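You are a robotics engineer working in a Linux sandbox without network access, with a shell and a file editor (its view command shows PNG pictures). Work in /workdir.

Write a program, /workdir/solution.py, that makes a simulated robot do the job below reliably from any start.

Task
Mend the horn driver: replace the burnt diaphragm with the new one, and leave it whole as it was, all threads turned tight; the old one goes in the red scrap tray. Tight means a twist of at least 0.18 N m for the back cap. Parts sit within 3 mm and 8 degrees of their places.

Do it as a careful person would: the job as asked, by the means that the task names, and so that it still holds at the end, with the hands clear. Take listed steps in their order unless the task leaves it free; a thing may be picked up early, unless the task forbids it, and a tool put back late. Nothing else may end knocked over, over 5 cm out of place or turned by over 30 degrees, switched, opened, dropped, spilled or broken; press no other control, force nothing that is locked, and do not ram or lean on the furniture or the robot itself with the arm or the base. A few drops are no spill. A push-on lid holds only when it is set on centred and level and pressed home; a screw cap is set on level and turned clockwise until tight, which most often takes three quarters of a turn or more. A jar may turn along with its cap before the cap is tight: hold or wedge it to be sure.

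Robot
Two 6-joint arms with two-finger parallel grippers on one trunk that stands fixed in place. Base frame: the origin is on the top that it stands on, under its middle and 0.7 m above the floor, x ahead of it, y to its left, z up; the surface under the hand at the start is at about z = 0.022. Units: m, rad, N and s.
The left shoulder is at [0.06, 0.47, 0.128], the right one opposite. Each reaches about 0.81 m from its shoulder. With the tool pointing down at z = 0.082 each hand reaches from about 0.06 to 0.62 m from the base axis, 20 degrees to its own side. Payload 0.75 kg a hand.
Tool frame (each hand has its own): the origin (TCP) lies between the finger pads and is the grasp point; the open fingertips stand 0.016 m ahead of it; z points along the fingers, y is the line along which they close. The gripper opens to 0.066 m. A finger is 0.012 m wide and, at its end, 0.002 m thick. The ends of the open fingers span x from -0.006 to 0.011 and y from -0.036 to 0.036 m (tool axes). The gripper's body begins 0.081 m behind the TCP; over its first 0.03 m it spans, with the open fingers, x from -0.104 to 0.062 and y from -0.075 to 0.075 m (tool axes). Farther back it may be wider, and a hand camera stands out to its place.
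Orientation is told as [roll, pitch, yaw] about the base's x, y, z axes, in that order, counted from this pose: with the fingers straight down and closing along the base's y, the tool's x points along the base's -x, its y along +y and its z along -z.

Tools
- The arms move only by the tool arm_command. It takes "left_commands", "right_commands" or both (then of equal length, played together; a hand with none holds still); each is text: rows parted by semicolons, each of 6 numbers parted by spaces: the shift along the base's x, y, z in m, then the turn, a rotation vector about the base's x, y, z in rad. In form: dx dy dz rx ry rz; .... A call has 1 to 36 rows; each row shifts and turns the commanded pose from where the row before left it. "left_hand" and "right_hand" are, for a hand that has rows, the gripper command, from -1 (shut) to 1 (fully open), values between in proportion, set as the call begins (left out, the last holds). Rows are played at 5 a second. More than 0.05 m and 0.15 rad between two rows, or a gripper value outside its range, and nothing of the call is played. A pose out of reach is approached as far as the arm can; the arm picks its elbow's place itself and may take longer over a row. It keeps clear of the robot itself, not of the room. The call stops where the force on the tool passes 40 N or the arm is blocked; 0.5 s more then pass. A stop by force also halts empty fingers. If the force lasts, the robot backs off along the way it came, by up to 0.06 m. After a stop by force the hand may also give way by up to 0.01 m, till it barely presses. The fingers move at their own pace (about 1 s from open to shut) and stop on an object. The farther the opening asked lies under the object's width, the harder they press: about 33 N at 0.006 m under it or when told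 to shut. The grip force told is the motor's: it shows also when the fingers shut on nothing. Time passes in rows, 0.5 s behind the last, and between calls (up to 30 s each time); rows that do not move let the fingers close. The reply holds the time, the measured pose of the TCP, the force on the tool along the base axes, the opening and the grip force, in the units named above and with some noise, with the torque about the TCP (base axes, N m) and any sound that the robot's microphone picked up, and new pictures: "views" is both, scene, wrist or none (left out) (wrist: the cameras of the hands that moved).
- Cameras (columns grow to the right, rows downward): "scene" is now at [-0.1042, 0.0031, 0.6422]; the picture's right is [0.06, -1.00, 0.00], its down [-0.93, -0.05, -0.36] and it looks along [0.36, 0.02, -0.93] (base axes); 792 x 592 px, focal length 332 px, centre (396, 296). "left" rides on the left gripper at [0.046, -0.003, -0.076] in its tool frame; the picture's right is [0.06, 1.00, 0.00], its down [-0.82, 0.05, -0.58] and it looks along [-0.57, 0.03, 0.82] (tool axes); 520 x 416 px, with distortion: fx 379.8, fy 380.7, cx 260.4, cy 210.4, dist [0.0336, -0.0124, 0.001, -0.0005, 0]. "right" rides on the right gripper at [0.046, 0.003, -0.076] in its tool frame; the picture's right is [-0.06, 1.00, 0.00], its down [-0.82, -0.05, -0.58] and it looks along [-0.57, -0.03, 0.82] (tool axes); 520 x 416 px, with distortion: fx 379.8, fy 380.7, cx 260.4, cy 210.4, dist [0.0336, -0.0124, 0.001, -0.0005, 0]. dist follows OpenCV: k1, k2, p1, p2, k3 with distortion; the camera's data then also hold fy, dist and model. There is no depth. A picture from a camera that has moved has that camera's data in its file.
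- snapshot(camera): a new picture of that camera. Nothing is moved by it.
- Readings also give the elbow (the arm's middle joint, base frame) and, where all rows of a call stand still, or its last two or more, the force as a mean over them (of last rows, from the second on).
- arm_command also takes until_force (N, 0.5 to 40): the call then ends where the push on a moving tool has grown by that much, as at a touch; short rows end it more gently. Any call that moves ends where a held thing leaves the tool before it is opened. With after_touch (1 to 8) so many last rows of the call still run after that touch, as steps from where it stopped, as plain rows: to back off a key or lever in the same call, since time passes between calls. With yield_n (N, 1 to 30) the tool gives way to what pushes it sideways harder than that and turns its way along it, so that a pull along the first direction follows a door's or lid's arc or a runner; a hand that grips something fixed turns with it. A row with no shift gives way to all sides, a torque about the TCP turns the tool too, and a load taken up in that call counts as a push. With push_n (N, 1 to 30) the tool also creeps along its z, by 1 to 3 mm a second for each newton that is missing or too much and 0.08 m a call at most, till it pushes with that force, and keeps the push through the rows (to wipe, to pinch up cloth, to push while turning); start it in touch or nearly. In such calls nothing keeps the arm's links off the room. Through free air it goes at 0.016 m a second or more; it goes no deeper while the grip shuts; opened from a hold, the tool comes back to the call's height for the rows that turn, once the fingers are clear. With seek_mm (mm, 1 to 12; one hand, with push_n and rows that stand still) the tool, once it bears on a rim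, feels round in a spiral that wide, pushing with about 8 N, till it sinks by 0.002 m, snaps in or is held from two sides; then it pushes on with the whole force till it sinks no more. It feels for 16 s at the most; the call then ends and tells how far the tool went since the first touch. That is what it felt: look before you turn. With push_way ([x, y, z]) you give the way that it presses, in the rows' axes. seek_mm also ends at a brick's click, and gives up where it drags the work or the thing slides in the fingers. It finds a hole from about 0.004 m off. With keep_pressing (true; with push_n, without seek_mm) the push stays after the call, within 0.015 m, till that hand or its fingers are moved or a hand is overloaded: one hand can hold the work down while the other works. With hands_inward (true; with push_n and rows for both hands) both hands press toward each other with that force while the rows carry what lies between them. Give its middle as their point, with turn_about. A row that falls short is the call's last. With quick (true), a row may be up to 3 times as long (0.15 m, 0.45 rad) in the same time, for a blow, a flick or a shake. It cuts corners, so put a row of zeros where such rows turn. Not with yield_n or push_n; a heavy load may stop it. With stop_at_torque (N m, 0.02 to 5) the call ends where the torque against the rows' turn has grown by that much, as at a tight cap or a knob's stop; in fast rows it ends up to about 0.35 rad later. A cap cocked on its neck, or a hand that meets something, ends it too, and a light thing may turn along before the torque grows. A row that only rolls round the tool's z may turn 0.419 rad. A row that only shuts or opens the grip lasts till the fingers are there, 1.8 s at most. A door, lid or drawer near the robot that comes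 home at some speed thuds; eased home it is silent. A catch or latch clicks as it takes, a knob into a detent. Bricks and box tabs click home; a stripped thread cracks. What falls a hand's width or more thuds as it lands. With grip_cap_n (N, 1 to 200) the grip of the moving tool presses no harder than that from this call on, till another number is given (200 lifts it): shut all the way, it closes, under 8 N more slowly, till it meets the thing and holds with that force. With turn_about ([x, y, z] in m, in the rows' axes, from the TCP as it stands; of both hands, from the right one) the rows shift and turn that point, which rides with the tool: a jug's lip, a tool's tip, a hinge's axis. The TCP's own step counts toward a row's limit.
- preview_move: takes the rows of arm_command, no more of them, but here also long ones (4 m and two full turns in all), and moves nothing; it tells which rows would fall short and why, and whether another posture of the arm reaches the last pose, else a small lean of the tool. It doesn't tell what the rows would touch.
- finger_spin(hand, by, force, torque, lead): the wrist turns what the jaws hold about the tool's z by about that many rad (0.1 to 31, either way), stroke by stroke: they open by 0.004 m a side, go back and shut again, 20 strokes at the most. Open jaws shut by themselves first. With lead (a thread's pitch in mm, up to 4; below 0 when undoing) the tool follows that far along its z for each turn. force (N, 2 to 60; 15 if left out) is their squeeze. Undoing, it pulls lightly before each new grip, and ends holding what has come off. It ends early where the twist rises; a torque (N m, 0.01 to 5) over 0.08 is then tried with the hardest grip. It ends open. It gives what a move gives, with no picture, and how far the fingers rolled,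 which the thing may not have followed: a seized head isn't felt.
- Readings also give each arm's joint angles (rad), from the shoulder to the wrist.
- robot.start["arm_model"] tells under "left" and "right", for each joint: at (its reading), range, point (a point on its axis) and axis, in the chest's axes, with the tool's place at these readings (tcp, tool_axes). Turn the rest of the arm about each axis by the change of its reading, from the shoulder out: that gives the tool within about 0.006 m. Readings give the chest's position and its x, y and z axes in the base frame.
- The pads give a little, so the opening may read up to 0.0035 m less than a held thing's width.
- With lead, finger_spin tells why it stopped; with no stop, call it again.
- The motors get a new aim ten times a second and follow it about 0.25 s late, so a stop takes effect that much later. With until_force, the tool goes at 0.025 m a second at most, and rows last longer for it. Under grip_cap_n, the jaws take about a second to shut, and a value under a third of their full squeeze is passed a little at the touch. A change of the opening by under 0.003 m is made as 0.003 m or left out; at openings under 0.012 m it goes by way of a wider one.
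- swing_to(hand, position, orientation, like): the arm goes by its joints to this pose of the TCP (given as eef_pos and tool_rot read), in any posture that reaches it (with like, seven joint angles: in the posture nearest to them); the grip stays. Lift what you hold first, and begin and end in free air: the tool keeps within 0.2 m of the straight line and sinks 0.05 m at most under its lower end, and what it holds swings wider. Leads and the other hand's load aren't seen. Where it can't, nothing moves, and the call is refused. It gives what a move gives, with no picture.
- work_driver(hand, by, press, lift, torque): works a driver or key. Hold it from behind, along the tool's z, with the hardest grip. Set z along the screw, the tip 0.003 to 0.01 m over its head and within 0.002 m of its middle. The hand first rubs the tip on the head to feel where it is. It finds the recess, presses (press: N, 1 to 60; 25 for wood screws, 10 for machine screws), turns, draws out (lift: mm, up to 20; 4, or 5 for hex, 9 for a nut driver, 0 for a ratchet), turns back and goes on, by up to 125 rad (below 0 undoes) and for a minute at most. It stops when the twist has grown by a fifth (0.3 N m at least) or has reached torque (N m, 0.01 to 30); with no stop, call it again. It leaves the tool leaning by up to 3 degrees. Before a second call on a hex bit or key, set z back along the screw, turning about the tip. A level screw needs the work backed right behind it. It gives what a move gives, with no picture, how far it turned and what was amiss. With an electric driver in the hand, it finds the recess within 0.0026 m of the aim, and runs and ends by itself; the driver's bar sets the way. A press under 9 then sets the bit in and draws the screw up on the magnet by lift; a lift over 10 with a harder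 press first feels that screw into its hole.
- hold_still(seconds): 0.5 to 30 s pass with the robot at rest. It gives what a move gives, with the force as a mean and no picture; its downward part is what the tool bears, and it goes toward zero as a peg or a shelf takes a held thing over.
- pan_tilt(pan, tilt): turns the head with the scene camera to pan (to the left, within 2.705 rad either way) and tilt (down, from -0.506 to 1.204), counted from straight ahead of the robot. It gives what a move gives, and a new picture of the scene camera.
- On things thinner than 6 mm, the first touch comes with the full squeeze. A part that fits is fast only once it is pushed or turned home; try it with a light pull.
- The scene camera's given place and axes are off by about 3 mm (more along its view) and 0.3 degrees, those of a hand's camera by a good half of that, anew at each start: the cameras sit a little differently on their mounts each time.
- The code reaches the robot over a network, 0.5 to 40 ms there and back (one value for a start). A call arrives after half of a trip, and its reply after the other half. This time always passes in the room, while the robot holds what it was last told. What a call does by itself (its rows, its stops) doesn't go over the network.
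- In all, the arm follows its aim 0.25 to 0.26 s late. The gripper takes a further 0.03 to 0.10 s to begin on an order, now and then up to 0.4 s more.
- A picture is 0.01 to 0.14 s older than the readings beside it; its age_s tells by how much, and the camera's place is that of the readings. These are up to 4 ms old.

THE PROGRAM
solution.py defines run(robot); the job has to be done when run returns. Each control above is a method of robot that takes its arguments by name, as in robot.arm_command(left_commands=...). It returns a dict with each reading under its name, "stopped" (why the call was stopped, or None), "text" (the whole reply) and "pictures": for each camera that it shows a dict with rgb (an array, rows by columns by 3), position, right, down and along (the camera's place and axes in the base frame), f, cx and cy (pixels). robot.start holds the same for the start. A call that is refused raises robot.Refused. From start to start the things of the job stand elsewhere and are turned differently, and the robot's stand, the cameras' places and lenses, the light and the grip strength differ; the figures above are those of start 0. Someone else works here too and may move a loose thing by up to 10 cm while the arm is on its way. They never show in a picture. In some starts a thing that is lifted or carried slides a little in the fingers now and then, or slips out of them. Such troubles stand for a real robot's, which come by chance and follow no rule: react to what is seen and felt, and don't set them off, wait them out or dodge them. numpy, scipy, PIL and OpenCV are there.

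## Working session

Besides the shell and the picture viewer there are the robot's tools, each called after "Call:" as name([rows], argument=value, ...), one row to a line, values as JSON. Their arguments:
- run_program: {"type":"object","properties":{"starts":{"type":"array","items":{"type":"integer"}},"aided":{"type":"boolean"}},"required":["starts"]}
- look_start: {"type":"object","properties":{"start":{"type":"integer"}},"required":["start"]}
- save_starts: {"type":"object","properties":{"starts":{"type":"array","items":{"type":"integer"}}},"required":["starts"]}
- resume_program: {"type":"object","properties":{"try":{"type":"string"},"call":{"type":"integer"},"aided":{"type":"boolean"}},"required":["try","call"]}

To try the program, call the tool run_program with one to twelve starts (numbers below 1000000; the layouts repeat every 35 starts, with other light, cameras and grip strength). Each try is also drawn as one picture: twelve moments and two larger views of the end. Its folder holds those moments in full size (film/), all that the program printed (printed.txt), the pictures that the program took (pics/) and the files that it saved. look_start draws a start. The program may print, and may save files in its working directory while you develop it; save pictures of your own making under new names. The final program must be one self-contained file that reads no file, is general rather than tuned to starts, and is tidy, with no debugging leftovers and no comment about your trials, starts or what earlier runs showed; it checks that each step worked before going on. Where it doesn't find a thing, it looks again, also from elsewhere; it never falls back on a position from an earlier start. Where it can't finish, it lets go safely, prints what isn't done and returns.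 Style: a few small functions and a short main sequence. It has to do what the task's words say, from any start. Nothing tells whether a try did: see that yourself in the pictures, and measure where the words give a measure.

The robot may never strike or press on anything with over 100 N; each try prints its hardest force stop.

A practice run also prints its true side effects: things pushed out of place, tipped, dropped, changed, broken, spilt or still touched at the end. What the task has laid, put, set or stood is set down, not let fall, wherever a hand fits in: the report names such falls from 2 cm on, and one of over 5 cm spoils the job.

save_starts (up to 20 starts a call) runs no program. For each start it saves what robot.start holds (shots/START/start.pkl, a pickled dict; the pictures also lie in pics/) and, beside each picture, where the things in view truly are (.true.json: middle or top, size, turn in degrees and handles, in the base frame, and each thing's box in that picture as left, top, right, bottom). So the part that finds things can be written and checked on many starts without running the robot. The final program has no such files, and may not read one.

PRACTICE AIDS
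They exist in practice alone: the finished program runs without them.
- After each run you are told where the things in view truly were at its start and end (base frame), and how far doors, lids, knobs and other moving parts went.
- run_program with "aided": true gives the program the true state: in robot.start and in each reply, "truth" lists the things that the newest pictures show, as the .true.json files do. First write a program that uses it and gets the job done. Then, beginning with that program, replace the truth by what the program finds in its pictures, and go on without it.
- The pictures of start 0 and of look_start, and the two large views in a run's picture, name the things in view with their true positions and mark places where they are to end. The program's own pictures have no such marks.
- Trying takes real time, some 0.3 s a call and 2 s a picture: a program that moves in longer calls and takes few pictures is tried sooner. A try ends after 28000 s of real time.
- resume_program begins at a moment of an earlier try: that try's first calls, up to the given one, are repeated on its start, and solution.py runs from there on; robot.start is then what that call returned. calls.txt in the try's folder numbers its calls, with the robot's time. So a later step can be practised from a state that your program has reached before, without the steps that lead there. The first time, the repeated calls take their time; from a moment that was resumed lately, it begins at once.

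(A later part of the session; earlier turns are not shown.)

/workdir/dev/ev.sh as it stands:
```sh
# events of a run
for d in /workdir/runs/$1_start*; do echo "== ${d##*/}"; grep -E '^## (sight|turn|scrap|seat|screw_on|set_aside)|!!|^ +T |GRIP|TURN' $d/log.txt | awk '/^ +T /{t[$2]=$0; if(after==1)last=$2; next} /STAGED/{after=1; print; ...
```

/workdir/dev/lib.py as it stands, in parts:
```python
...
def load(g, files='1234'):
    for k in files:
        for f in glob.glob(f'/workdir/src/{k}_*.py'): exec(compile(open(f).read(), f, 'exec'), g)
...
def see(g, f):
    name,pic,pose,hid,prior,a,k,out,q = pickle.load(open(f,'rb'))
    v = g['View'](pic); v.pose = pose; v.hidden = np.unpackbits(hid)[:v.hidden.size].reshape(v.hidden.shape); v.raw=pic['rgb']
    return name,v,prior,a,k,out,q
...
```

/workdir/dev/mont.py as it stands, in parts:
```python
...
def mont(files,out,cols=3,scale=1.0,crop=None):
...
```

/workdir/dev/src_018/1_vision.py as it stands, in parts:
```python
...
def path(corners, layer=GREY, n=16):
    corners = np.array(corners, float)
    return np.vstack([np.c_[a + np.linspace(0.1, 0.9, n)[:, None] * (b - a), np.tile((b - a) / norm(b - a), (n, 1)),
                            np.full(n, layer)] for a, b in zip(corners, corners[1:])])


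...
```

```bash
cd /workdir; cat src/5_job.py
```

```text
# ---------------------------------------------------------------- the job

LEAD = 0.002 / (2 * np.pi)      # the cap's thread, m per rad
STROKE = 5.2                    # what the wrist turns in one grip, rad
CAP_HOME = 0.045                # height of the cap's rim when it is screwed down
TIGHT = 0.25                    # twist from which on the cap counts as tight, N m
HEAD_POSES = (0.0, 1.2), (0.2, 1.1), (-0.2, 1.1)
REACH = 0.56                    # how far from its shoulder an arm works
TRIES = 5
HAND = hand_points()
TURNS = np.arange(-8, 8) * np.pi / 8


def grip_pose(part, pose, yaw, pitch=0.0, above=0.0):
    """Where the tool takes a part, pitched about the line of the grip; it follows only a clear lean of the part."""
    side, height = part.grip
    base = frame(pose[:3, 3] + (0, 0, above), lean_of(pose) * (norm(lean_of(pose)) > 0.08))
    return base @ upright(z=height - 0.008, yaw=yaw) @ frame(turn=(0, pitch, 0)) @ frame((side, 0, 0.008)) @ DOWN


class Job:
    def __init__(self, robot):
        self.robot = robot
        self.left, self.right = Arm(robot, "left"), Arm(robot, "right")
        self.arm = self.right               # the arm at work; the other one is parked
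        self.first_view = self.overview = self.driver = self.tray = self.parts_tray = None
        self.stack = {BURNT, RING, CAP}     # parts that sit on the driver
        self.screwed = True                 # whether the cap is on its thread
        self.lying = {}                     # poses of the loose parts, by name
        self.part = self.held = None        # the part in hand and its pose in the tool's frame
        self.tried = []                     # poses of the tool that led to no grip

    # -- what is where

    def seat_of(self, part):
        return self.driver @ upright(z=part.seat)

    def pose_of(self, part):
        return self.seat_of(part) if part in self.stack else self.lying[part.name]

    def others(self, part):
        return [pose for name, pose in self.lying.items() if name != part.name]

    def in_hand(self):
        return self.arm.pose @ self.held

    def over_neck(self, pose):
        return norm(gap(pose, self.driver)[:2]) < 0.03

    def forget(self, part):
        self.stack.discard(part)
        self.lying.pop(part.name, None)

    def note(self, part, pose):
        """Record a part as seen: on its seat, or loose."""
        miss = gap(pose, self.seat_of(part))
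        turned = part.period and abs(wrapped(yaw_of(pose) - yaw_of(self.driver), part.period)) > 0.15
        self.forget(part)
        if norm(miss[:2]) < 0.002 and miss[2] < 0.0025 and norm(lean_of(pose)) < 0.06 and not turned:
            self.stack.add(part)
        else:
            self.lying[part.name] = pose

    def gripping(self, part):
        return abs(self.arm.width - part.width) < 0.004

    def room(self, points, part):
        """How far points are from the things on the bench, but for one part."""
        from_driver = beside(points, self.driver)
        things = [(BACK_ROW - points[..., 0], BACK_HEIGHT),
                  (beside(points, upright()) - 0.05, 1.0),
                  (beside(points, self.driver, PLATE), 0.013), (from_driver - 0.043, 0.044), (from_driver - 0.028, PIN_TOP),
                  (abs(beside(points, self.tray, 0.054)) - 0.002, 0.025),
                  (abs(beside(points, self.parts_tray, 0.083)) - 0.003, 0.013),
                  *((beside(points, pose) - CAP.radius, CAP.height) for pose in self.others(part))]
        return np.min([np.maximum(aside, points[..., 2] - height) for aside, height in things], axis=0)

    def merit(self, part, goal):
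        """How well the open hand fits in at this pose of the tool."""
        tried = any(norm(gap(goal, pose) * [40, 40, 40, 1, 1, 1]) < 0.7 for pose in self.tried)
        return min(self.room(carried(goal, HAND), part).min(), 0.008) - 0.02 * tried + self.arm.at_ease(goal)

    def best_grip(self, part, pose):
        """The tool's turn against a part, and its pitch: as usual, or as near to that as there is room."""
        usual = self.arm.work_yaw(pose, part is not CAP) - yaw_of(pose)
        if self.over_neck(pose) and not part.tilt:
            return usual, 0.0
        on_side = 0 < part.tilt < np.pi
        usual, wind_up = usual * (not on_side), 0.3 if on_side else 0.6 * (part.tilt > 0)

        def merit(grip):
            turn, pitch = grip
            effort = 0.002 * abs(turn - usual) + 0.02 * abs(pitch - wind_up) + 0.004 * (part.period and abs(np.sin(turn)) > 0.1)
            if part.period > np.pi:
                effort -= self.arm.at_ease(grip_pose(part, self.seat_of(part), yaw_of(self.driver) + turn))
            return self.merit(part, grip_pose(part, pose, yaw_of(pose) + turn, pitch)) - effort

        return max(product(usual + TURNS[::8 if on_side else 1], (wind_up, 0.0, -0.3, 0.3)), key=merit)

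    def free_spot(self):
        """A roomy place on the bare bench, beyond the driver if there is one."""
        bare = distance_transform_edt(np.pad(bare_wood(self.first_view), 1))[1:-1, 1:-1] * CELL
        room = np.min([bare, self.room(bench_at(0), self.part), self.room(bench_at(0.08), self.part) - 0.03], axis=0)
        room[norm(BENCH - self.arm.shoulder, axis=-1) > REACH - 0.015] = -1
        wish = frame(self.driver[:3, 3] + (0.1, 0.03 if self.part is CAP else 0.08 * self.arm.outward, 0))
        return bench_at(0).reshape(-1, 3)[(np.minimum(room, 0.04) - 0.1 * distance_from(wish)).argmax()]

    # -- looking

    def survey(self):
        """Clear the head's view and find the driver and the scrap tray."""
        self.left.park()
        self.right.park()
        for pan, tilt in HEAD_POSES:
            self.overview = View(self.robot.pan_tilt(pan=pan, tilt=tilt)["pictures"]["scene"])
            driver, match = find_driver(self.overview)
            log('scene driver', ps(driver), match)
            if match > 0.5:
                if self.driver is None:
                    self.first_view = self.overview
                    self.parts_tray = find_box(self.overview, GREY, 0.085, 0.013)
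                    self.lying[NEW.name] = next(likely_places(likeness(self.overview, NEW), self.parts_tray, [driver]))
                self.driver, self.tray = driver, find_box(self.overview, RED, 0.055, 0.025)
                return
        raise Trouble("the driver is nowhere to be seen")

    def use(self, arm):
        (self.right if arm is self.left else self.left).park()
        self.arm = arm
        return arm

    def arm_for(self, pose):
        return self.use(self.right if norm(pose[:2, 3] - self.right.shoulder) < REACH else self.left)

    def past_hand(self, view):
        """The view with the part in hand masked out."""
        if not self.part:
            return view
        height = 0.031 if self.part is CAP else self.part.height
        return view.without(carried(self.in_hand(), cylinder(self.part.radius + 0.001, 0, height)))

    def see_driver(self, first=False):
        """Take a wrist picture and correct the arm's readings by the driver in it."""
        view = self.arm.look()
        top = (0.031, 0.082) if CAP in self.stack else (0.025, 0.054 + 0.01 * len(self.stack))
        seen, match = fit_driver(self.past_hand(view), self.driver, 0.025 if first else 0.005, top, 0.1 if first else 0.003)
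        if match < 0.5:
            raise Trouble("the driver is not where it was")
        self.arm.correct(seen, self.driver)
        view.pose = self.driver @ inv(seen) @ view.pose
        return view

    def over_driver(self):
        self.arm.go_over(upright(*self.driver[:2, 3], 0.165, self.arm.easy_yaw(self.driver)) @ DOWN, 0.16)
        return self.see_driver(first=True)

    def see(self, view, part, pose, reach=0.004, **slack):
        pose, match = fit_part(view, part, pose, reach, **slack)
        if match < 0.55:
            raise Trouble(f"the {part.name} is not where it should be")
        return pose

    def check_hold(self, view):
        """Learn how the part sits in the fingers now."""
        if not self.gripping(self.part):
            raise Trouble(f"the {self.part.name} has slipped out")
        pose, match = fit_part(view, self.part, self.in_hand(), 0.006, tilt=0.04)
        if match < 0.65:
            pose = next(fits_askew(view, self.part, self.in_hand(), 0.008), pose if match > 0.55 else None)
        if pose is None:
            raise Trouble(f"the {self.part.name} sits badly in the fingers")
        self.held = inv(self.arm.pose) @ pose

    def sightings(self, part, place):
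        """Look down on a place from the wrist; gives the ways and poses in which the part may lie there."""
        arm = self.arm_for(place)
        if self.over_neck(place):
            view, guess = self.over_driver(), self.seat_of(part)
        else:
            x, y = gap(place, self.driver)[:2]
            guess = upright(*place[:2, 3], 0.002, np.arctan2(y, x))
            arm.go_over(upright(*place[:2, 3], 0.15, arm.work_yaw(place)) @ frame((-0.04, 0, 0)) @ DOWN, 0.16)
            view = arm.look()
        for pose in fits_askew(view, part, guess, 0.035):
            yield part, pose
        yield from fits_tumbled(view, part, guess, 0.035)

    def find(self, part):
        """Look for a part where it was last, then wherever the head sees its like; tells how it lies."""
        last, others = self.pose_of(part), self.others(part)
        score = likeness(self.overview, part) - 0.8 * likeness(self.first_view, part)
        for place in (last, *likely_places(score, last, [self.driver, *others]), self.driver):
            for found, pose in self.sightings(part, place):
                buried = self.over_neck(pose) and pose[2, 3] < part.seat - part.height / 3
                if not buried and all(norm(gap(pose, other)[:2]) > 0.02 for other in others):
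                    self.forget(part)
                    self.note(found, pose)
                    return found
        raise Trouble(f"the {part.name} is nowhere to be seen")

    # -- taking and setting down

    def reach_for(self, part):
        """Bring the open fingers round a part by sight; tells the part's pose."""
        pose = self.pose_of(part)
        arm, on_driver = self.arm_for(pose), self.over_neck(pose)

        def look_from(above, reach):
            goal = grip_pose(part, pose, yaw_of(pose) + turn, pitch, above)
            arm.go_over(goal, 0.15) if above else arm.settle(goal)
            view = self.see_driver(first=reach > 0.01) if on_driver else arm.look()
            if part in self.stack:
                self.see(view, part, pose)
            else:
                self.lying[part.name] = self.see(view, part, pose, reach, depth=0.01, tilt=0.04)
            return self.pose_of(part)

        clear = part.height - part.grip[1] + 0.029
        for _ in range(3):
            planned, (turn, pitch) = pose, self.best_grip(part, pose)
            log('   GRIP', round(wrapped(yaw_of(pose) + turn), 2), round(wrapped(turn), 2), pitch, round(self.merit(part, grip_pose(part, pose, yaw_of(pose) + turn, pitch)), 4))
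            pose = look_from(clear + 0.04, 0.025)
            if norm(gap(pose, planned)[:2]) < 0.006 and abs(gap(pose, planned)[5]) < 0.2:
                break
        self.tried.append(grip_pose(part, pose, yaw_of(pose) + turn, pitch))
        for above in (clear, clear) if part.tilt else (clear, 0):
            pose = look_from(above, 0.004)
        arm.settle(grip_pose(part, pose, yaw_of(pose) + turn, pitch))
        return pose

    def take(self, part, pose):
        self.arm.grip(GRIP)
        if not self.gripping(part):
            raise Trouble(f"missed the {part.name}")
        self.forget(part)
        self.part, self.held, self.tried = part, inv(self.arm.pose) @ pose, []

    def pick(self, part):
        """Grip a part and lift it clear; on the driver, a light pull first tells whether it is free."""
        if part is CAP and self.screwed:
            self.unscrew()
        pose = self.reach_for(part)
        self.take(part, pose)
        for height in (0.008, PIN_TOP + 0.007 - pose[2, 3]) if self.over_neck(pose) else (0.03,):
            self.arm.lift(height)
            if self.arm.load > 10:
                self.screwed = part is CAP and self.over_neck(pose)
                self.let_go(pose)
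                raise Trouble(f"the {part.name} is stuck")
        if not part.tilt:
            self.check_hold(self.arm.look())

    def carry(self, place):
        """Bring the part in hand, level, to just above a place, turned so that the hand has room there."""
        usual = self.arm.work_yaw(frame(place)) + yaw_of(self.in_hand()) - self.arm.yaw()
        yaw = max(usual + TURNS, key=lambda yaw: self.merit(self.part, upright(*place, yaw) @ inv(self.held)) - 0.002 * abs(yaw - usual))
        goal = upright(*place, yaw) @ inv(self.held)
        log('   CARRY', mm(place), round(yaw_of(goal), 2), round(self.merit(self.part, goal), 4))
        self.arm.go_over(frame((0, 0, 0.03)) @ goal, PIN_TOP + 0.018 + goal[2, 3] - place[2])

    def lower(self, pose, pace=0.005):
        self.arm.move(frame((0, 0, -0.001)) @ pose @ inv(self.held), pace)

    def let_go(self, pose):
        """Lower the part in hand to this pose, open and rise."""
        self.lower(pose)
        self.arm.grip(min(self.part.width + 0.014, OPEN))
        self.lying[self.part.name], self.part = pose, None
        self.arm.lift(0.035)
        self.arm.grip(OPEN)

    def set_down(self, part, place):
        self.let_go(upright(*place, yaw_of(self.in_hand())))
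        self.lying[part.name] = self.see(self.arm.look(), part, self.lying[part.name], 0.01, depth=0.01, tilt=0.04)

    def set_aside(self, part):
        self.pick(part)
        spot = self.free_spot()
        self.carry(spot)
        self.check_hold(self.arm.look())
        self.set_down(part, spot)

    def scrap(self, part):
        self.pick(part)
        self.carry(carried(self.tray, (0, 0, TRAY_FLOOR)))
        view = self.arm.look()
        self.check_hold(view)
        tray, match = fit_tray(self.past_hand(view), self.tray)
        log('   TRAY', match, mm(gap(tray, self.tray)))
        if match < 0.7:
            raise Trouble("the scrap tray is not where it was")
        self.set_down(part, carried(tray, (0, 0, TRAY_FLOOR)))

    # -- putting together

    def line_up(self, target):
        """Hold the part just above the pins, straight over its seat."""
        hover = placed(target, (*target[:2, 3], PIN_TOP + 0.006))
        for _ in range(5):
            self.arm.settle(hover @ inv(self.held))
            self.check_hold(self.see_driver())
            miss = gap(hover, self.in_hand())
            log('   LINEUP', mm(miss))
            if norm(miss[:2]) < 0.0008 and abs(miss[5]) < 0.02:
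                return

    def slide_on(self, target):
        """Lower the part onto its seat; tells whether it got past the tips of the pins."""
        for _ in range(2):
            self.lower(target, 0.003)
            self.check_hold(self.see_driver())
            height = self.in_hand()[2, 3]
            log('   DOWN', mm(gap(target, self.in_hand())))
            if not target[2, 3] + 0.002 < height < PIN_TOP - 0.002:
                break
        return height < PIN_TOP - 0.002

    def seat(self, part):
        self.pick(part)
        arm = self.arm
        turn = arm.work_yaw(self.driver) + yaw_of(self.in_hand()) - arm.yaw()
        if part.period:
            turn += wrapped(yaw_of(self.driver) - turn, part.period)
        target = upright(*self.driver[:2, 3], part.seat, turn)
        arm.go_over(upright(*self.driver[:2, 3], 0.1, turn) @ inv(self.held), 0.12)
        self.check_hold(self.see_driver(first=True))
        for _ in range(4):
            self.line_up(target)
            if self.slide_on(target):
                break
            arm.lift(0.012)
        else:
            raise Trouble(f"the {part.name} does not go on")
        self.part = None
        self.stack.add(part)
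        arm.grip(OPEN)
        arm.lift(0.025)
        pose = self.see(self.see_driver(), part, target, tilt=0.05)
        log('   SEATED', mm(gap(target, pose)))
        self.note(part, pose)
        if part not in self.stack:
            raise Trouble(f"the {part.name} does not sit right")

    # -- the thread

    def cap_height(self, guess):
        return self.see(self.see_driver(), CAP, self.driver @ upright(z=guess))[2, 3]

    def over_cap(self, wrist):
        """Bring the open fingers over the cap with the wrist wound up; tells the yaw and the height of the cap's rim."""
        arm = self.use(self.right)
        height = self.see(self.over_driver(), CAP, self.driver @ upright(z=(CAP_HOME + CAP.seat) / 2))[2, 3]
        arm.roll(wrist)
        yaw = arm.yaw()
        arm.settle(grip_pose(CAP, self.driver @ upright(z=height), yaw, above=0.025), 3)
        return yaw, height

    def take_cap(self, yaw, height):
        """Grip the cap on the driver's axis; tells the height of its rim."""
        height = self.cap_height(height)
        self.arm.settle(grip_pose(CAP, self.driver @ upright(z=height), yaw))
        self.arm.grip(GRIP)
        if not self.gripping(CAP):
            raise Trouble("missed the back cap")
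        log('   CAP', height)
        return height

    def unscrew(self):
        """Turn the cap, stroke by stroke, until its height tells that the thread has run out."""
        arm = self.use(self.right)
        yaw, height = self.over_cap(-STROKE / 2)
        for _ in range(8):
            height = self.take_cap(yaw, height)
            to_go = (CAP.seat - height) / LEAD
            arm.roll(np.clip(to_go + 2, 1, STROKE))
            arm.grip(OPEN)
            if to_go < STROKE - 1:
                self.screwed = False
                return arm.lift(0.02)
            arm.roll(-STROKE)
        raise Trouble("the back cap does not come loose")

    def tighten_stroke(self, free):
        """One stroke, fast for the angle that is surely free and then feeling for the stop; tells whether it came."""
        arm = self.arm
        arm.bear(0.002)
        if free > 0.3:
            arm.roll(-free, -free * LEAD, stop_at_torque=0.3)
        for _ in range(70):
            if arm.torque > TIGHT or arm.wrist(arm.pose) < 0.15 - STROKE / 2:
                break
            arm.roll(-0.12 if arm.torque < TIGHT / 2 else -0.05)
        tight = arm.torque > TIGHT
        if tight and arm.torque < TIGHT + 0.15:
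            arm.roll(-0.06)
        arm.bear(0)
        arm.grip(OPEN)
        return tight

    def screw_on(self, cap):
        if not self.screwed:
            self.seat(cap)
        yaw, height = self.over_cap(STROKE / 2)
        for _ in range(7):
            height = self.take_cap(yaw, height)
            self.screwed = height < CAP.seat - 0.001
            if self.tighten_stroke(min((height - CAP_HOME) / LEAD - 1.5, STROKE)):
                if self.cap_height(height) < CAP_HOME + 0.0015:
                    return
                break
            self.arm.roll(STROKE / 2 - self.arm.wrist(self.arm.pose))
        self.set_aside(cap)
        raise Trouble("the back cap does not screw down")

    # -- when something goes wrong

    def turn_up(self, part):
        """Lean the tool with a tumbled cap and set it down as near to upright as there is room; from its rim it settles."""
        self.pick(part)
        arm, spot = self.arm, frame(self.free_spot())
        if part.tilt == np.pi:
            self.held = self.held @ upright(yaw=arm.yaw() - yaw_of(self.in_hand()))

        def goal(tilt, yaw):
            roll_back = 0.025 * tilt * (tilt < 1)
            middle = spot @ upright(yaw=yaw) @ frame((roll_back, 0, cap_middle(tilt)), (0, tilt - part.tilt, 0))
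            return middle @ upright(z=-cap_middle(part.tilt)) @ inv(self.held)

        def merit(way):
            return self.merit(part, goal(*way)) - 0.01 * way[0] + (carried(goal(*way), HAND)[:, 2].min() > 0.01)

        sideways = arm.easy_yaw(spot) + TURNS[abs(np.sin(TURNS)) > 0.5]
        way = max(product((0.3, 0.55, np.pi / 2, part.tilt), sideways), key=merit)
        log('   TURN', mm(spot[:2, 3]), np.round(way, 2), merit(way))
        arm.go_over(frame((0, 0, 0.01)) @ goal(*way), 0.14)
        self.let_go(goal(*way) @ self.held)
        self.lying[part.name] = spot

    def regain(self, part):
        """Find a part again after a mishap, and stand it up if it has tumbled."""
        for _ in range(6):
            self.survey()
            self.arm_for(self.pose_of(part))
            self.over_driver()
            found = self.find(part)
            if found is part:
                return
            self.turn_up(found)
        raise Trouble(f"the {part.name} does not come upright")

    def free_hand(self):
        """Empty the hand: a part that is still in it is set down on the bench."""
        if self.part and self.gripping(self.part):
            spot = self.free_spot()
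            self.carry(spot)
            self.let_go(upright(*spot, yaw_of(self.in_hand())))
        elif self.part:
            self.lying[self.part.name], self.part = self.in_hand(), None
        self.arm.grip(OPEN)

    def attempt(self, step, part):
        """Do a step; after a mishap, take stock and try again. Tells whether it was done."""
        for again in range(TRIES):
            try:
                if self.driver is None:
                    self.survey()
                elif again:
                    self.free_hand()
                    self.regain(part)
                step(part)
                return True
            except Trouble as trouble:
                print(f"{part.name}: {trouble}")
                log('!! TROUBLE', trouble)
        return False

    def clear_hands(self):
        for step in (self.free_hand, self.left.park, self.right.park):
            try:
                step()
            except Trouble as trouble:
                print(f"While clearing the hands: {trouble}")


def run(robot):
    job = Job(robot)
    steps = [("take the back cap off", job.set_aside, CAP),
             ("take the clamp ring off", job.set_aside, RING),
             ("put the burnt diaphragm in the scrap tray", job.scrap, BURNT),
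             ("fit the new diaphragm", job.seat, NEW),
             ("put the clamp ring back", job.seat, RING),
             ("screw the back cap on tight", job.screw_on, CAP)]
    while steps and job.attempt(*steps[0][1:]):
        print("Done:", steps.pop(0)[0])
    job.clear_hands()
    for name, _, _ in steps:
        print("Not done:", name)
```

```bash
cd /workdir; sh dev/ev.sh 021 170; cat src/9_debug.py; cat dev/test_drop.py; cat dev/lib.py dev/sub.py
```

```text
== 021_start25

set_aside back: G(2.38 0.0 0.9963) !! STAGED DROP back cap [176.7 -26.8 91.8] 
 T burnt diaphragm [0.14, -0.05, 0.059] -90.0 0
sight[177.2-26.1 sight[112.0-80.0 sight[262.032.0 
turn_up back: G(2.36 0.6 1.008) TURN [232.0 -130.0] [1.57 0.32] 1.9899137335430033
sight[232.0-130.0 sight[112.0-82.0 sight[284.0-102.0 
turn_up back: G(-2.75 0.6 0.9948) TURN [232.0 -130.0] [1.57 0.32] 1.9877960923650244
sight[232.0-130.0 
turn_up back: G(0.0 0.0 1.008) TURN [232.0 -130.0] [0.55 0.32] 2.001385407743444
sight[232.0-130.0 
set_aside back: G(-2.7 0.0 1.008) 
set_aside clamp: G(-3.14 0.0 0.9896) !! STAGED DROP clamp ring [156.9 -62.4 83.2] 
 T clamp ring [0.203, -0.088, 0.013] -82.0 23
sight[157.2-62.6 sight[208.0-88.0 
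set_aside clamp: G(-3.14 0.0 1.0032) !! TROUBLE the clamp ring is not where it should be
sight[200.3-86.5 sight[246.0-116.0 
set_aside clamp: G(-3.14 0.3 1.008) 
scrap burnt: G(-3.14 0.0 0.9895) !! STAGED DROP burnt diaphragm [138.8 -45.6 87.1] 
 T burnt diaphragm [0.14, -0.05, 0.059] -90.0 0
sight[138.7-45.9 
scrap burnt: G(-3.14 0.0 0.9896) 
seat new: G(-3.14 0.0 1.008) G(-2.36 0.0 1.0059) !! STAGED DROP new diaphragm [151.4 128.7 100.2] 
 T new diaphragm [0.15, 0.136, 0.014] -94.0 11
sight[150.3128.6 
seat new: G(-3.14 0.0 1.0039) 
seat clamp: G(-3.14 0.0 1.0042) !! STAGED DROP clamp ring [138.9 -47.3 74.5] 
 T clamp ring [0.14, -0.05, 0.069] -91.0 0
sight[138.6-47.7 
seat clamp: G(-3.14 0.0 0.9896) 
screw_on back: 
seat back: G(-2.7 0.0 1.008) !! TROUBLE stopped in row 6 (right hand): the held thing left the tool
sight[234.16.7 
screw_on back: 
seat back: G(2.09 0.0 1.008) !! STAGED DROP back cap [215.8 -1.6 96.2] 
 T back cap [0.238, -0.006, 0.023] -78.0 0
sight[216.0-2.9 
screw_on back: 
seat back: G(2.08 0.0 1.008) 

== 021_start26

set_aside back: G(2.38 0.0 0.9978) !! STAGED DROP back cap [177.9 -28.8 90.5] 
 T burnt diaphragm [0.14, -0.05, 0.059] -90.0 0
sight[178.1-29.1 sight[244.048.0 
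turn_up back: G(2.36 0.6 1.008) TURN [232.0 -136.0] [1.57 0.31] 1.992262627914986
sight[232.0-136.0 
turn_up back: G(0.0 0.0 1.008) TURN [232.0 -136.0] [0.55 0.31] 2.0025
sight[232.0-136.0 
set_aside back: G(-3.03 0.0 1.008) 
set_aside clamp: G(-3.14 0.0 0.9902) !! STAGED DROP clamp ring [139.8 -44.6 87.9] 
 T clamp ring [0.14, -0.05, 0.069] -91.0 0
sight[140.1-44.6 
set_aside clamp: G(-3.14 0.0 0.9901) 
scrap burnt: G(-3.14 0.0 0.9901) !! STAGED DROP burnt diaphragm [88.6 -239.9 94.6] 
 T burnt diaphragm [0.093, -0.247, 0.009] -130.0 0
sight[88.5-240.2 
scrap burnt: G(-3.14 0.0 1.0069) 
seat new: G(-3.14 0.0 1.0074) G(-1.96 0.0 1.008) !! STAGED DROP new diaphragm [116.4 139.5 101.1] 
 T new diaphragm [0.123, 0.139, 0.01] -115.0 0
sight[117.0139.9 
seat new: G(-2.36 0.0 1.0062) 
seat clamp: G(-3.14 0.0 1.0059) !! STAGED DROP clamp ring [185.3 -93.5 102.1] 
 T clamp ring [0.187, -0.099, 0.019] -112.0 0
sight[185.3-93.4 
seat clamp: G(-3.14 0.0 1.0046) 
screw_on back: 
seat back: G(-3.02 0.0 1.008) !! STAGED DROP back cap [180.0 -26.5 101.5] 
 T back cap [0.224, 0.134, 0.03] -99.0 123
sight[181.2-27.2 sight[114.0-80.0 sight[160.0-2.0 sight[216.0132.0 
turn_up back: G(0.0 0.0 1.008) TURN [232.0 38.0] [ 1.57 -0.41] 1.9922920367320511
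sight[232.038.0 sight[280.012.0 
turn_up back: G(2.75 0.6 0.9997) !! TROUBLE the back cap is not where it should be
sight[284.615.4 
turn_up back: G(-0.39 -0.3 1.008) !! TROUBLE the back cap is not where it should be
sight[285.810.3 
turn_up back: G(-2.75 0.6 0.9806) TURN [232.0 -136.0] [1.57 0.31] 1.9912745587056517
sight[232.0-136.0 
turn_up back: G(0.0 0.0 1.008) TURN [232.0 -136.0] [0.55 0.31] 2.0025
sight[232.0-136.0 
screw_on back: 
seat back: G(-2.66 0.0 1.008) 

== 021_start27

set_aside back: G(2.39 0.0 0.9929) !! STAGED DROP back cap [136.4 -50.3 86.7] 
 T back cap [0.14, -0.05, 0.073] 19.0 0
sight[136.6-50.1 
set_aside back: G(2.39 0.0 0.9928) 
set_aside clamp: G(-3.14 0.0 0.9895) !! STAGED DROP clamp ring [153.7 -61.0 84.1] 
 T burnt diaphragm [0.14, -0.051, 0.059] -90.0 0
sight[153.9-61.0 sight[206.0-88.0 
set_aside clamp: G(-3.14 0.0 1.0029) 
scrap burnt: G(-3.14 0.0 0.9897) !! STAGED DROP burnt diaphragm [139.3 -142.5 87.8] 
 T burnt diaphragm [0.145, -0.144, 0.005] -114.0 0
sight[139.2-143.2 
scrap burnt: G(2.36 0.0 1.0039) 
seat new: G(-3.14 0.0 1.0075) G(-3.14 0.0 1.0037) !! STAGED DROP new diaphragm [104.8 122.3 103.2] 
 T new diaphragm [0.104, 0.126, 0.01] -103.0 0
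sight[104.7122.9 
seat new: G(-3.14 0.0 1.0048) 
seat clamp: G(-3.14 0.0 1.0067) !! STAGED DROP clamp ring [154.4 -70.9 102.9] 
 T clamp ring [0.222, -0.131, 0.005] 173.0 180
sight[155.3-70.4 sight[220.0-134.0 
seat clamp: G(-2.36 0.0 1.008) 
screw_on back: 
seat back: G(2.39 0.0 1.008) !! STAGED DROP back cap [214.9 -7.2 97.6] 
 T back cap [0.213, -0.001, 0.03] 50.0 16
sight[215.0-8.3 
screw_on back: 
seat back: G(1.76 0.0 1.008) 

== 021_start29

set_aside back: G(2.41 0.0 1.008) !! STAGED DROP back cap [237.5 42.7 64.7] 
 T burnt diaphragm [0.14, 0.0, 0.059] -90.0 0
sight[237.742.8 
set_aside back: G(2.25 0.0 1.008) 
set_aside clamp: G(-3.14 0.0 0.989) !! STAGED DROP clamp ring [139.6 4.9 84.4] 
 T clamp ring [0.14, -0.001, 0.069] -89.0 0
sight[140.34.4 
set_aside clamp: G(-3.14 0.0 0.989) 
scrap burnt: G(-3.14 0.0 0.989) !! STAGED DROP burnt diaphragm [135.7 -15.3 84.5] 
 T burnt diaphragm [0.136, -0.028, 0.063] -78.0 41
sight[135.7-16.2 sight[116.0-44.0 sight[148.0-70.0 sight[176.0-20.0 sight[196.0-50.0 sight[140.14.4 !! TROUBLE the burnt diaphragm is nowhere to be seen
sight[135.7-16.2 sight[114.0-42.0 sight[148.0-70.0 sight[176.0-20.0 sight[196.0-50.0 sight[140.14.5 !! TROUBLE the burnt diaphragm is nowhere to be seen
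sight[135.7-16.2 sight[116.0-42.0 sight[148.0-70.0 sight[176.0-20.0 sight[196.0-50.0 sight[140.14.4 !! TROUBLE the burnt diaphragm is nowhere to be seen
sight[135.7-16.2 sight[116.0-44.0 sight[148.0-70.0 sight[176.0-20.0 sight[174.038.0 sight[140.14.4 !! TROUBLE the burnt diaphragm is nowhere to be seen



# ================================================================ debugging harness (not part of the final program)
import pickle as _pk, time as _time
np.set_printoptions(suppress=True, linewidth=220, precision=4)
_S = dict(n=0, k=0, t=0, view=None, im=None, rec=[], truth={})
_f = None
def log(*a):
    global _f
    if _f is None: _f = open('log.txt', 'w')
    print(*a, file=_f, flush=True)
def mm(v): return '[' + ' '.join(f'{1e3*x:.1f}' for x in v) + ']'
def ps(T): return mm(T[:3, 3]) + ' tilt' + mm(T[:2, 2] * np.sign(T[2, 2])) + f' yaw {yaw_of(T):.3f}'
class _Robot:
    def __init__(s, r): s.r = r; s.start = r.start; s.Refused = r.Refused
    def __getattr__(s, name):
        def call(**kw):
            o = getattr(s.r, name)(**kw); _S['n'] += 1; _S['t'] = o.get('clock', _S['t'])
            _S['rec'].append((_S['n'], name, kw, {k: v for k, v in o.items() if k not in ('pictures', 'truth')}))
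            extra = [t for t in o['text'].split('\n') if not t.startswith(('left_', 'right_', 'chest', 'head pan', 'clock', 'left joints', 'right joints', 'truth'))]
            if name == 'arm_command':
                h = 'left' if 'left_commands' in kw else 'right'
                rows = np.array([r.split() for r in kw[h + '_commands'].split(';')], float); z = (Rotation.from_euler('xyz', o[h + '_tool_rot']).as_matrix() @ DOWN[:3, :3])[:2, 2]
                log(f"{_S['n']} {_S['t']:.0f}s {h[0]} d{mm(rows.sum(0))}", *[f'{k[-4:]}={v:.2f}' for k, v in kw.items() if 'commands' not in k], '->', mm(o[h + '_eef_pos']), mm(-z), o[h + '_tool_rot'][2],
                    'F', *o[h + '_contact_force'], 'Mz', o[h + '_moment'][2], 'w', o[h + '_gripper_width'], o[h + '_grip_force'], o['stopped'] or '', *extra)
            elif name != 'snapshot': log(_S['n'], name, kw, o['stopped'], *extra)
            if isinstance(o.get('truth'), list):
                for t in o['truth']:
                    if any(k in t['name'] for k in ('diaphragm', 'back cap', 'clamp', 'magnet')):
                        v = (t.get('centre'), t.get('yaw'), t.get('tilt'))
                        if _S['truth'].get(t['name']) != v: _S['truth'][t['name']] = v; log('      T', t['name'], *v)
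            return o
        return call
_view_init = View.__init__
def _vi(self, picture):
    _view_init(self, picture); self.pic = picture; self.n = _S['n']; self.raw = picture['rgb']; self.drawn = [None]
View.__init__ = _vi
_fit = fit
def fit(view, edges, pose, slack, reaches=(8, 5, 3, 2)):
    out, q = _fit(view, edges, pose, slack, reaches)
    if view.drawn[0] is None: view.drawn[0] = np.ascontiguousarray((255 * (view.raw[:, :, ::-1] / 255) ** .7).astype(np.uint8))
    at = edge_pixels(view, edges, out)[0]; hid = sample(view.hidden, at, 1) > 0
    for u, h in zip(np.round(at).astype(int), hid):
        if not h and 0 <= u[0] < view.drawn[0].shape[1] and 0 <= u[1] < view.drawn[0].shape[0]: view.drawn[0][u[1], u[0]] = (0, 255, 0)
    cv2.imwrite(f'fit{view.n:03d}.png', view.drawn[0])
    return out, q
_fp, _fd = fit_part, fit_driver
def fit_part(view, part, pose, *a, **k):
    out, q = _fp(view, part, pose, *a, **k); log(f'   {view.n} see {part.name}{part.tilt or ""} q {q:.2f}', ps(out), 'moved', mm(gap(out, pose)[:3]))
    _pk.dump((part.name + str(part.tilt or ''), view.pic, view.pose, np.packbits(view.hidden), pose, a, k, out, q), open(f'see{view.n:03d}_{part.name[:3]}.pkl', 'wb')); return out, q
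def fit_driver(view, pose, *a, **k):
    out, q = _fd(view, pose, *a, **k); log(f'   {view.n} see driver q {q:.2f}', ps(out), 'moved', mm(gap(out, pose)[:3]))
    _pk.dump(('driver', view.pic, view.pose, np.packbits(view.hidden), pose, a, k, out, q), open(f'see{view.n:03d}_dri.pkl', 'wb')); return out, q
def _trace(cls, name):
    f = getattr(cls, name)
    def g(self, *a, **k):
        log('##', name, *[(x.name + f' {x.tilt:.2f}' * (x.tilt > 0) if hasattr(x, 'name') else None) or (mm(x[:3, 3]) if np.ndim(x) == 2 else x) for x in a])
        return f(self, *a, **k)
    setattr(cls, name, g)
if 'Job' in globals():
    for _n in ('survey', 'unscrew', 'pick', 'set_aside', 'scrap', 'seat', 'screw_on', 'free_hand', 'find', 'sightings', 'tighten_stroke', 'turn_up', 'regain'):
        if hasattr(Job, _n): _trace(Job, _n)
_settle = Arm.settle
def _st(self, goal, tries=6):
    _settle(self, goal, tries); log('   miss', mm(gap(goal, self.pose)), 'at', mm(self.pose[:3, 3]))
Arm.settle = _st
_survey = Job.survey
def _su(self):
    try: _survey(self)
    finally:
        if self.overview is not None: _pk.dump(self.overview.pic, open(f"scene{_S['n']:03d}.pkl", 'wb'))
Job.survey = _su
_run = run
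def run(robot):
    try: _run(_Robot(robot))
    finally: _pk.dump((robot.start['arm_model'], _S['rec']), open('rec.pkl', 'wb'))

# ================================================================ practice only: stage drops to exercise the recovery
def _which(robot):
    k = np.r_[robot.start['left_eef_pos'], robot.start['right_eef_pos']]
    return min(_KEYS, key=lambda s: norm(k - _KEYS[s]))
_D = dict(job=None, armed=None, rng=None, seed=SEED, p=PROB)
_ji = Job.__init__
def _ji2(self, robot):
    _ji(self, robot); _D['job'] = self; s = _which(robot); _D['rng'] = np.random.default_rng([s, _D['seed']]); log('START', s)
Job.__init__ = _ji2
_att = Job.attempt
def _att2(self, step, part):
    r = _D['rng']; _D['armed'] = dict(late=r.random() < 0.25, frac=r.uniform(0.0, 1.0), seen=False) if r.random() < _D['p'].get(part.name[:3], 0) else None
    return _att(self, step, part)
Job.attempt = _att2
_send = Arm.send
def _send2(self, rows, opening=None, **o):
    a, job = _D['armed'], _D['job']
    if a and job.part is not None and opening is None:
        long = norm(np.sum(rows, 0)[:2]) > 0.04
        if (long and not a['late']) or (a['seen'] and abs(np.sum(rows, 0)[2]) > 0.015):
            _D['armed'] = None
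            k = int(a['frac'] ** 1.5 * len(rows))
            if k: _send(self, rows[:k])
            log('!! STAGED DROP', job.part.name, ps(job.in_hand()))
            _send(self, [STILL] * 5, OPEN); _send(self, [STILL] * 5, GRIP)
            raise Trouble('staged: the held thing left the tool')
        a['seen'] |= long
    return _send(self, rows, opening, **o)
Arm.send = _send2
import pickle, glob, numpy as np, cv2, sys, os
sys.path.insert(0,'/workdir/dev')
from mont import mont
np.set_printoptions(suppress=True, linewidth=220, precision=4)
def load(g, files='1234'):
    for k in files:
        for f in glob.glob(f'/workdir/src/{k}_*.py'): exec(compile(open(f).read(), f, 'exec'), g)
def mm(v): return '[' + ' '.join(f'{1e3*x:.1f}' for x in v) + ']'
def see(g, f):
    name,pic,pose,hid,prior,a,k,out,q = pickle.load(open(f,'rb'))
    v = g['View'](pic); v.pose = pose; v.hidden = np.unpackbits(hid)[:v.hidden.size].reshape(v.hidden.shape); v.raw=pic['rgb']
    return name,v,prior,a,k,out,q
def ortho(g, v, pose, z, half=0.03, px=0.0001):
    r=np.arange(-half,half,px); X,Y=np.meshgrid(r,-r)
    P=g['carried'](pose,np.dstack([X,Y,np.full(X.shape,z)]))
    uv=v.pixels(P).astype(np.float32)
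    return cv2.remap(v.raw[:,:,::-1],uv[...,0],uv[...,1],cv2.INTER_CUBIC)
def grid(im, half=0.03, px=0.0001, step=0.005):
    im=im.copy(); o=im.copy()
    for t in np.arange(-half,half,step):
        k=int(round((t+half)/px)); cv2.line(o,(k,0),(k,im.shape[0]),(0,255,0),1); cv2.line(o,(0,k),(im.shape[1],k),(0,255,0),1)
    return cv2.addWeighted(im,0.8,o,0.2,0)
V,T,A,S,J,D=[f'/workdir/src/{n}' for n in ('1_vision.py','2_things.py','3_arm.py','4_scene.py','5_job.py','9_debug.py')]
def sub(f, a, b):
    s=open(f).read(); assert s.count(a)==1, (f,a,s.count(a))
    open(f,'w').write(s.replace(a,b))
def cut(f, a, z, b):
    s=open(f).read(); i=s.index(a); j=s.index(z,i+1)
    open(f,'w').write(s[:i]+b+s[j:])
```

```bash
cd /workdir; ls runs/021_start29 | tr '\n' ' ' | cut -c1-3000; echo; grep -n -E '^##|!!| T ' runs/021_start29/log.txt | tail -70 | cut -c1-160; cat dev/mont.py; cat dev/f.sh
```

```text
calls.txt film film.png fit006.png fit012.png fit017.png fit026.png fit031.png fit042.png fit054.png fit060.png fit067.png fit074.png fit084.png fit090.png fit096.png fit101.png fit105.png fit108.png fit111.png fit115.png fit120.png fit127.png fit131.png fit137.png fit141.png fit148.png fit154.png fit158.png fit164.png fit168.png fit175.png fit185.png fit193.png fit198.png fit205.png fit211.png fit218.png fit223.png fit231.png fit237.png fit240.png fit246.png fit252.png fit259.png fit264.png fit271.png fit275.png fit281.png fit285.png fit291.png fit297.png fit303.png fit308.png fit315.png fit319.png fit325.png fit329.png fit333.png fit339.png fit344.png fit350.png fit357.png fit361.png fit367.png fit371.png fit377.png fit384.png fit390.png fit395.png fit402.png log.txt pics printed.txt rec.pkl scene006.pkl scene084.pkl scene148.pkl scene231.pkl scene275.pkl scene319.pkl scene361.pkl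 see012_bac.pkl see012_dri.pkl see017_bac.pkl see017_dri.pkl see026_bac.pkl see026_dri.pkl see031_bac.pkl see031_dri.pkl see042_bac.pkl see042_dri.pkl see054_bac.pkl see054_dri.pkl see060_bac.pkl see060_dri.pkl see067_bac.pkl see067_dri.pkl see074_bac.pkl see090_dri.pkl see096_bac.pkl see101_bac.pkl see105_bac.pkl see108_bac.pkl see111_bac.pkl see115_bac.pkl see120_bac.pkl see127_cla.pkl see127_dri.pkl see131_cla.pkl see131_dri.pkl see137_cla.pkl see137_dri.pkl see141_cla.pkl see154_dri.pkl see158_cla.pkl see158_dri.pkl see164_cla.pkl see164_dri.pkl see168_cla.pkl see168_dri.pkl see175_cla.pkl see175_dri.pkl see185_cla.pkl see193_cla.pkl see198_cla.pkl see205_bur.pkl see205_dri.pkl see211_bur.pkl see211_dri.pkl see218_bur.pkl see218_dri.pkl see223_bur.pkl see237_dri.pkl see240_bur.pkl see240_dri.pkl see246_bur.pkl see252_bur.pkl see259_bur.pkl see264_bur.pkl see271_bur.pkl see271_dri.pkl see281_dri.pkl see285_bur.pkl see285_dri.pkl see291_bur.pkl see297_bur.pkl see303_bur.pkl see308_bur.pkl see315_bur.pkl see315_dri.pkl see325_dri.pkl see329_bur.pkl see329_dri.pkl see333_bur.pkl see339_bur.pkl see344_bur.pkl see350_bur.pkl see357_bur.pkl see357_dri.pkl see367_dri.pkl see371_bur.pkl see371_dri.pkl see377_bur.pkl see384_bur.pkl see390_bur.pkl see395_bur.pkl see402_bur.pkl see402_dri.pkl solution.py 

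237:## survey
250:## find clamp ring
251:## sightings clamp ring [140.3 4.4 85.8]
258:## set_aside clamp ring
259:## pick clamp ring
292:      T clamp ring [0.14, 0.0, 0.069] -89.0 0
294:      T clamp ring [0.14, 0.0, 0.075] -89.0 0
296:      T clamp ring [0.14, -0.001, 0.091] -89.0 1
300:      T clamp ring [0.237, -0.059, 0.092] -123.0 1
302:      T clamp ring [0.237, -0.059, 0.091] -123.0 1
304:      T clamp ring [0.236, -0.062, 0.052] -123.0 1
306:      T clamp ring [0.236, -0.062, 0.051] -123.0 1
308:      T clamp ring [0.235, -0.063, 0.034] -123.0 1
310:      T clamp ring [0.237, -0.06, 0.036] -123.0 1
312:      T clamp ring [0.236, -0.063, 0.034] -123.0 1
316:      T clamp ring [0.237, -0.064, 0.005] -123.0 1
318:      T clamp ring [0.237, -0.064, 0.005] -123.0 0
322:## scrap burnt diaphragm
323:## pick burnt diaphragm
355:      T burnt diaphragm [0.139, 0.0, 0.066] -90.0 1
357:      T burnt diaphragm [0.139, 0.001, 0.092] -90.0 1
361:      T burnt diaphragm [0.136, -0.02, 0.09] -96.0 1
362:!! STAGED DROP burnt diaphragm [135.7 -15.3 84.5] tilt[5.1 22.3] yaw -0.114
364:      T burnt diaphragm [0.136, -0.028, 0.063] -78.0 41
366:!! TROUBLE staged: the held thing left the tool
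367:## free_hand
369:## regain burnt diaphragm
370:## survey
383:## find burnt diaphragm
384:## sightings burnt diaphragm [135.7 -16.2 84.5]
399:## sightings burnt diaphragm [116.0 -44.0 0.0]
416:## sightings burnt diaphragm [148.0 -70.0 0.0]
433:## sightings burnt diaphragm [176.0 -20.0 0.0]
451:## sightings burnt diaphragm [196.0 -50.0 0.0]
467:## sightings burnt diaphragm [140.1 4.4 0.0]
486:!! TROUBLE the burnt diaphragm is nowhere to be seen
487:## free_hand
489:## regain burnt diaphragm
490:## survey
502:## find burnt diaphragm
503:## sightings burnt diaphragm [135.7 -16.2 84.5]
519:## sightings burnt diaphragm [114.0 -42.0 0.0]
536:## sightings burnt diaphragm [148.0 -70.0 0.0]
553:## sightings burnt diaphragm [176.0 -20.0 0.0]
570:## sightings burnt diaphragm [196.0 -50.0 0.0]
586:## sightings burnt diaphragm [140.1 4.5 0.0]
605:!! TROUBLE the burnt diaphragm is nowhere to be seen
606:## free_hand
608:## regain burnt diaphragm
609:## survey
621:## find burnt diaphragm
622:## sightings burnt diaphragm [135.7 -16.2 84.5]
638:## sightings burnt diaphragm [116.0 -42.0 0.0]
653:## sightings burnt diaphragm [148.0 -70.0 0.0]
670:## sightings burnt diaphragm [176.0 -20.0 0.0]
686:## sightings burnt diaphragm [196.0 -50.0 0.0]
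703:## sightings burnt diaphragm [140.1 4.4 0.0]
722:!! TROUBLE the burnt diaphragm is nowhere to be seen
723:## free_hand
725:## regain burnt diaphragm
726:## survey
738:## find burnt diaphragm
739:## sightings burnt diaphragm [135.7 -16.2 84.5]
755:## sightings burnt diaphragm [116.0 -44.0 0.0]
772:## sightings burnt diaphragm [148.0 -70.0 0.0]
790:## sightings burnt diaphragm [176.0 -20.0 0.0]
807:## sightings burnt diaphragm [174.0 38.0 0.0]
823:## sightings burnt diaphragm [140.1 4.4 0.0]
842:!! TROUBLE the burnt diaphragm is nowhere to be seen
843:## free_hand
import sys,cv2,numpy as np,glob,os
def mont(files,out,cols=3,scale=1.0,crop=None):
    t=[]
    for f in files:
        im=cv2.imread(f) if isinstance(f,str) else f
        if crop: im=im[crop[1]:crop[3],crop[0]:crop[2]]
        im=cv2.resize(im,None,fx=scale,fy=scale,interpolation=cv2.INTER_CUBIC if scale>1 else cv2.INTER_AREA)
        if isinstance(f,str): cv2.putText(im,os.path.basename(f)[:-4],(3,14),0,0.5,(0,255,255),1)
        t.append(im)
    h=max(i.shape[0] for i in t); w=max(i.shape[1] for i in t)
    t=[np.pad(i,((0,h-i.shape[0]),(0,w-i.shape[1]),(0,0))) for i in t]
    while len(t)%cols: t.append(np.zeros_like(t[0]))
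    cv2.imwrite(out,np.vstack([np.hstack(t[i:i+cols]) for i in range(0,len(t),cols)]))
if __name__=='__main__':
    import argparse
    p=argparse.ArgumentParser(); p.add_argument('f',nargs='+'); p.add_argument('-c',type=int,default=3); p.add_argument('-s',type=float,default=1); p.add_argument('-o',default='/workdir/dev/z.png'); p.add_argument('-r',default=None)
    a=p.parse_args(); mont(a.f,a.o,a.c,a.s,[int(x) for x in a.r.split(',')] if a.r else None)
#!/bin/sh
sed -E 's/ d\[([-0-9.]+ [-0-9.]+ [-0-9.]+) [-0-9.]+ [-0-9.]+ / d[\1 /; s/; the commanded.*//' | cut -c1-${1:-170}
```

```bash
cd /workdir; cat > /tmp/a.py <<'E'
import sys; sys.path.insert(0,'/workdir/dev')
from lib import *
load(globals(),'12345')
ims=[]
for n in ('240','246'):
    name,v,prior,a,k,out,q=see(globals(),f'runs/021_start29/see{n}_bur.pkl')
    ims.append(np.ascontiguousarray(v.raw[:,:,::-1]))
mont(ims,'dev/z.png',2,1.5)
E
python /tmp/a.py
```

```text
(no output)
```

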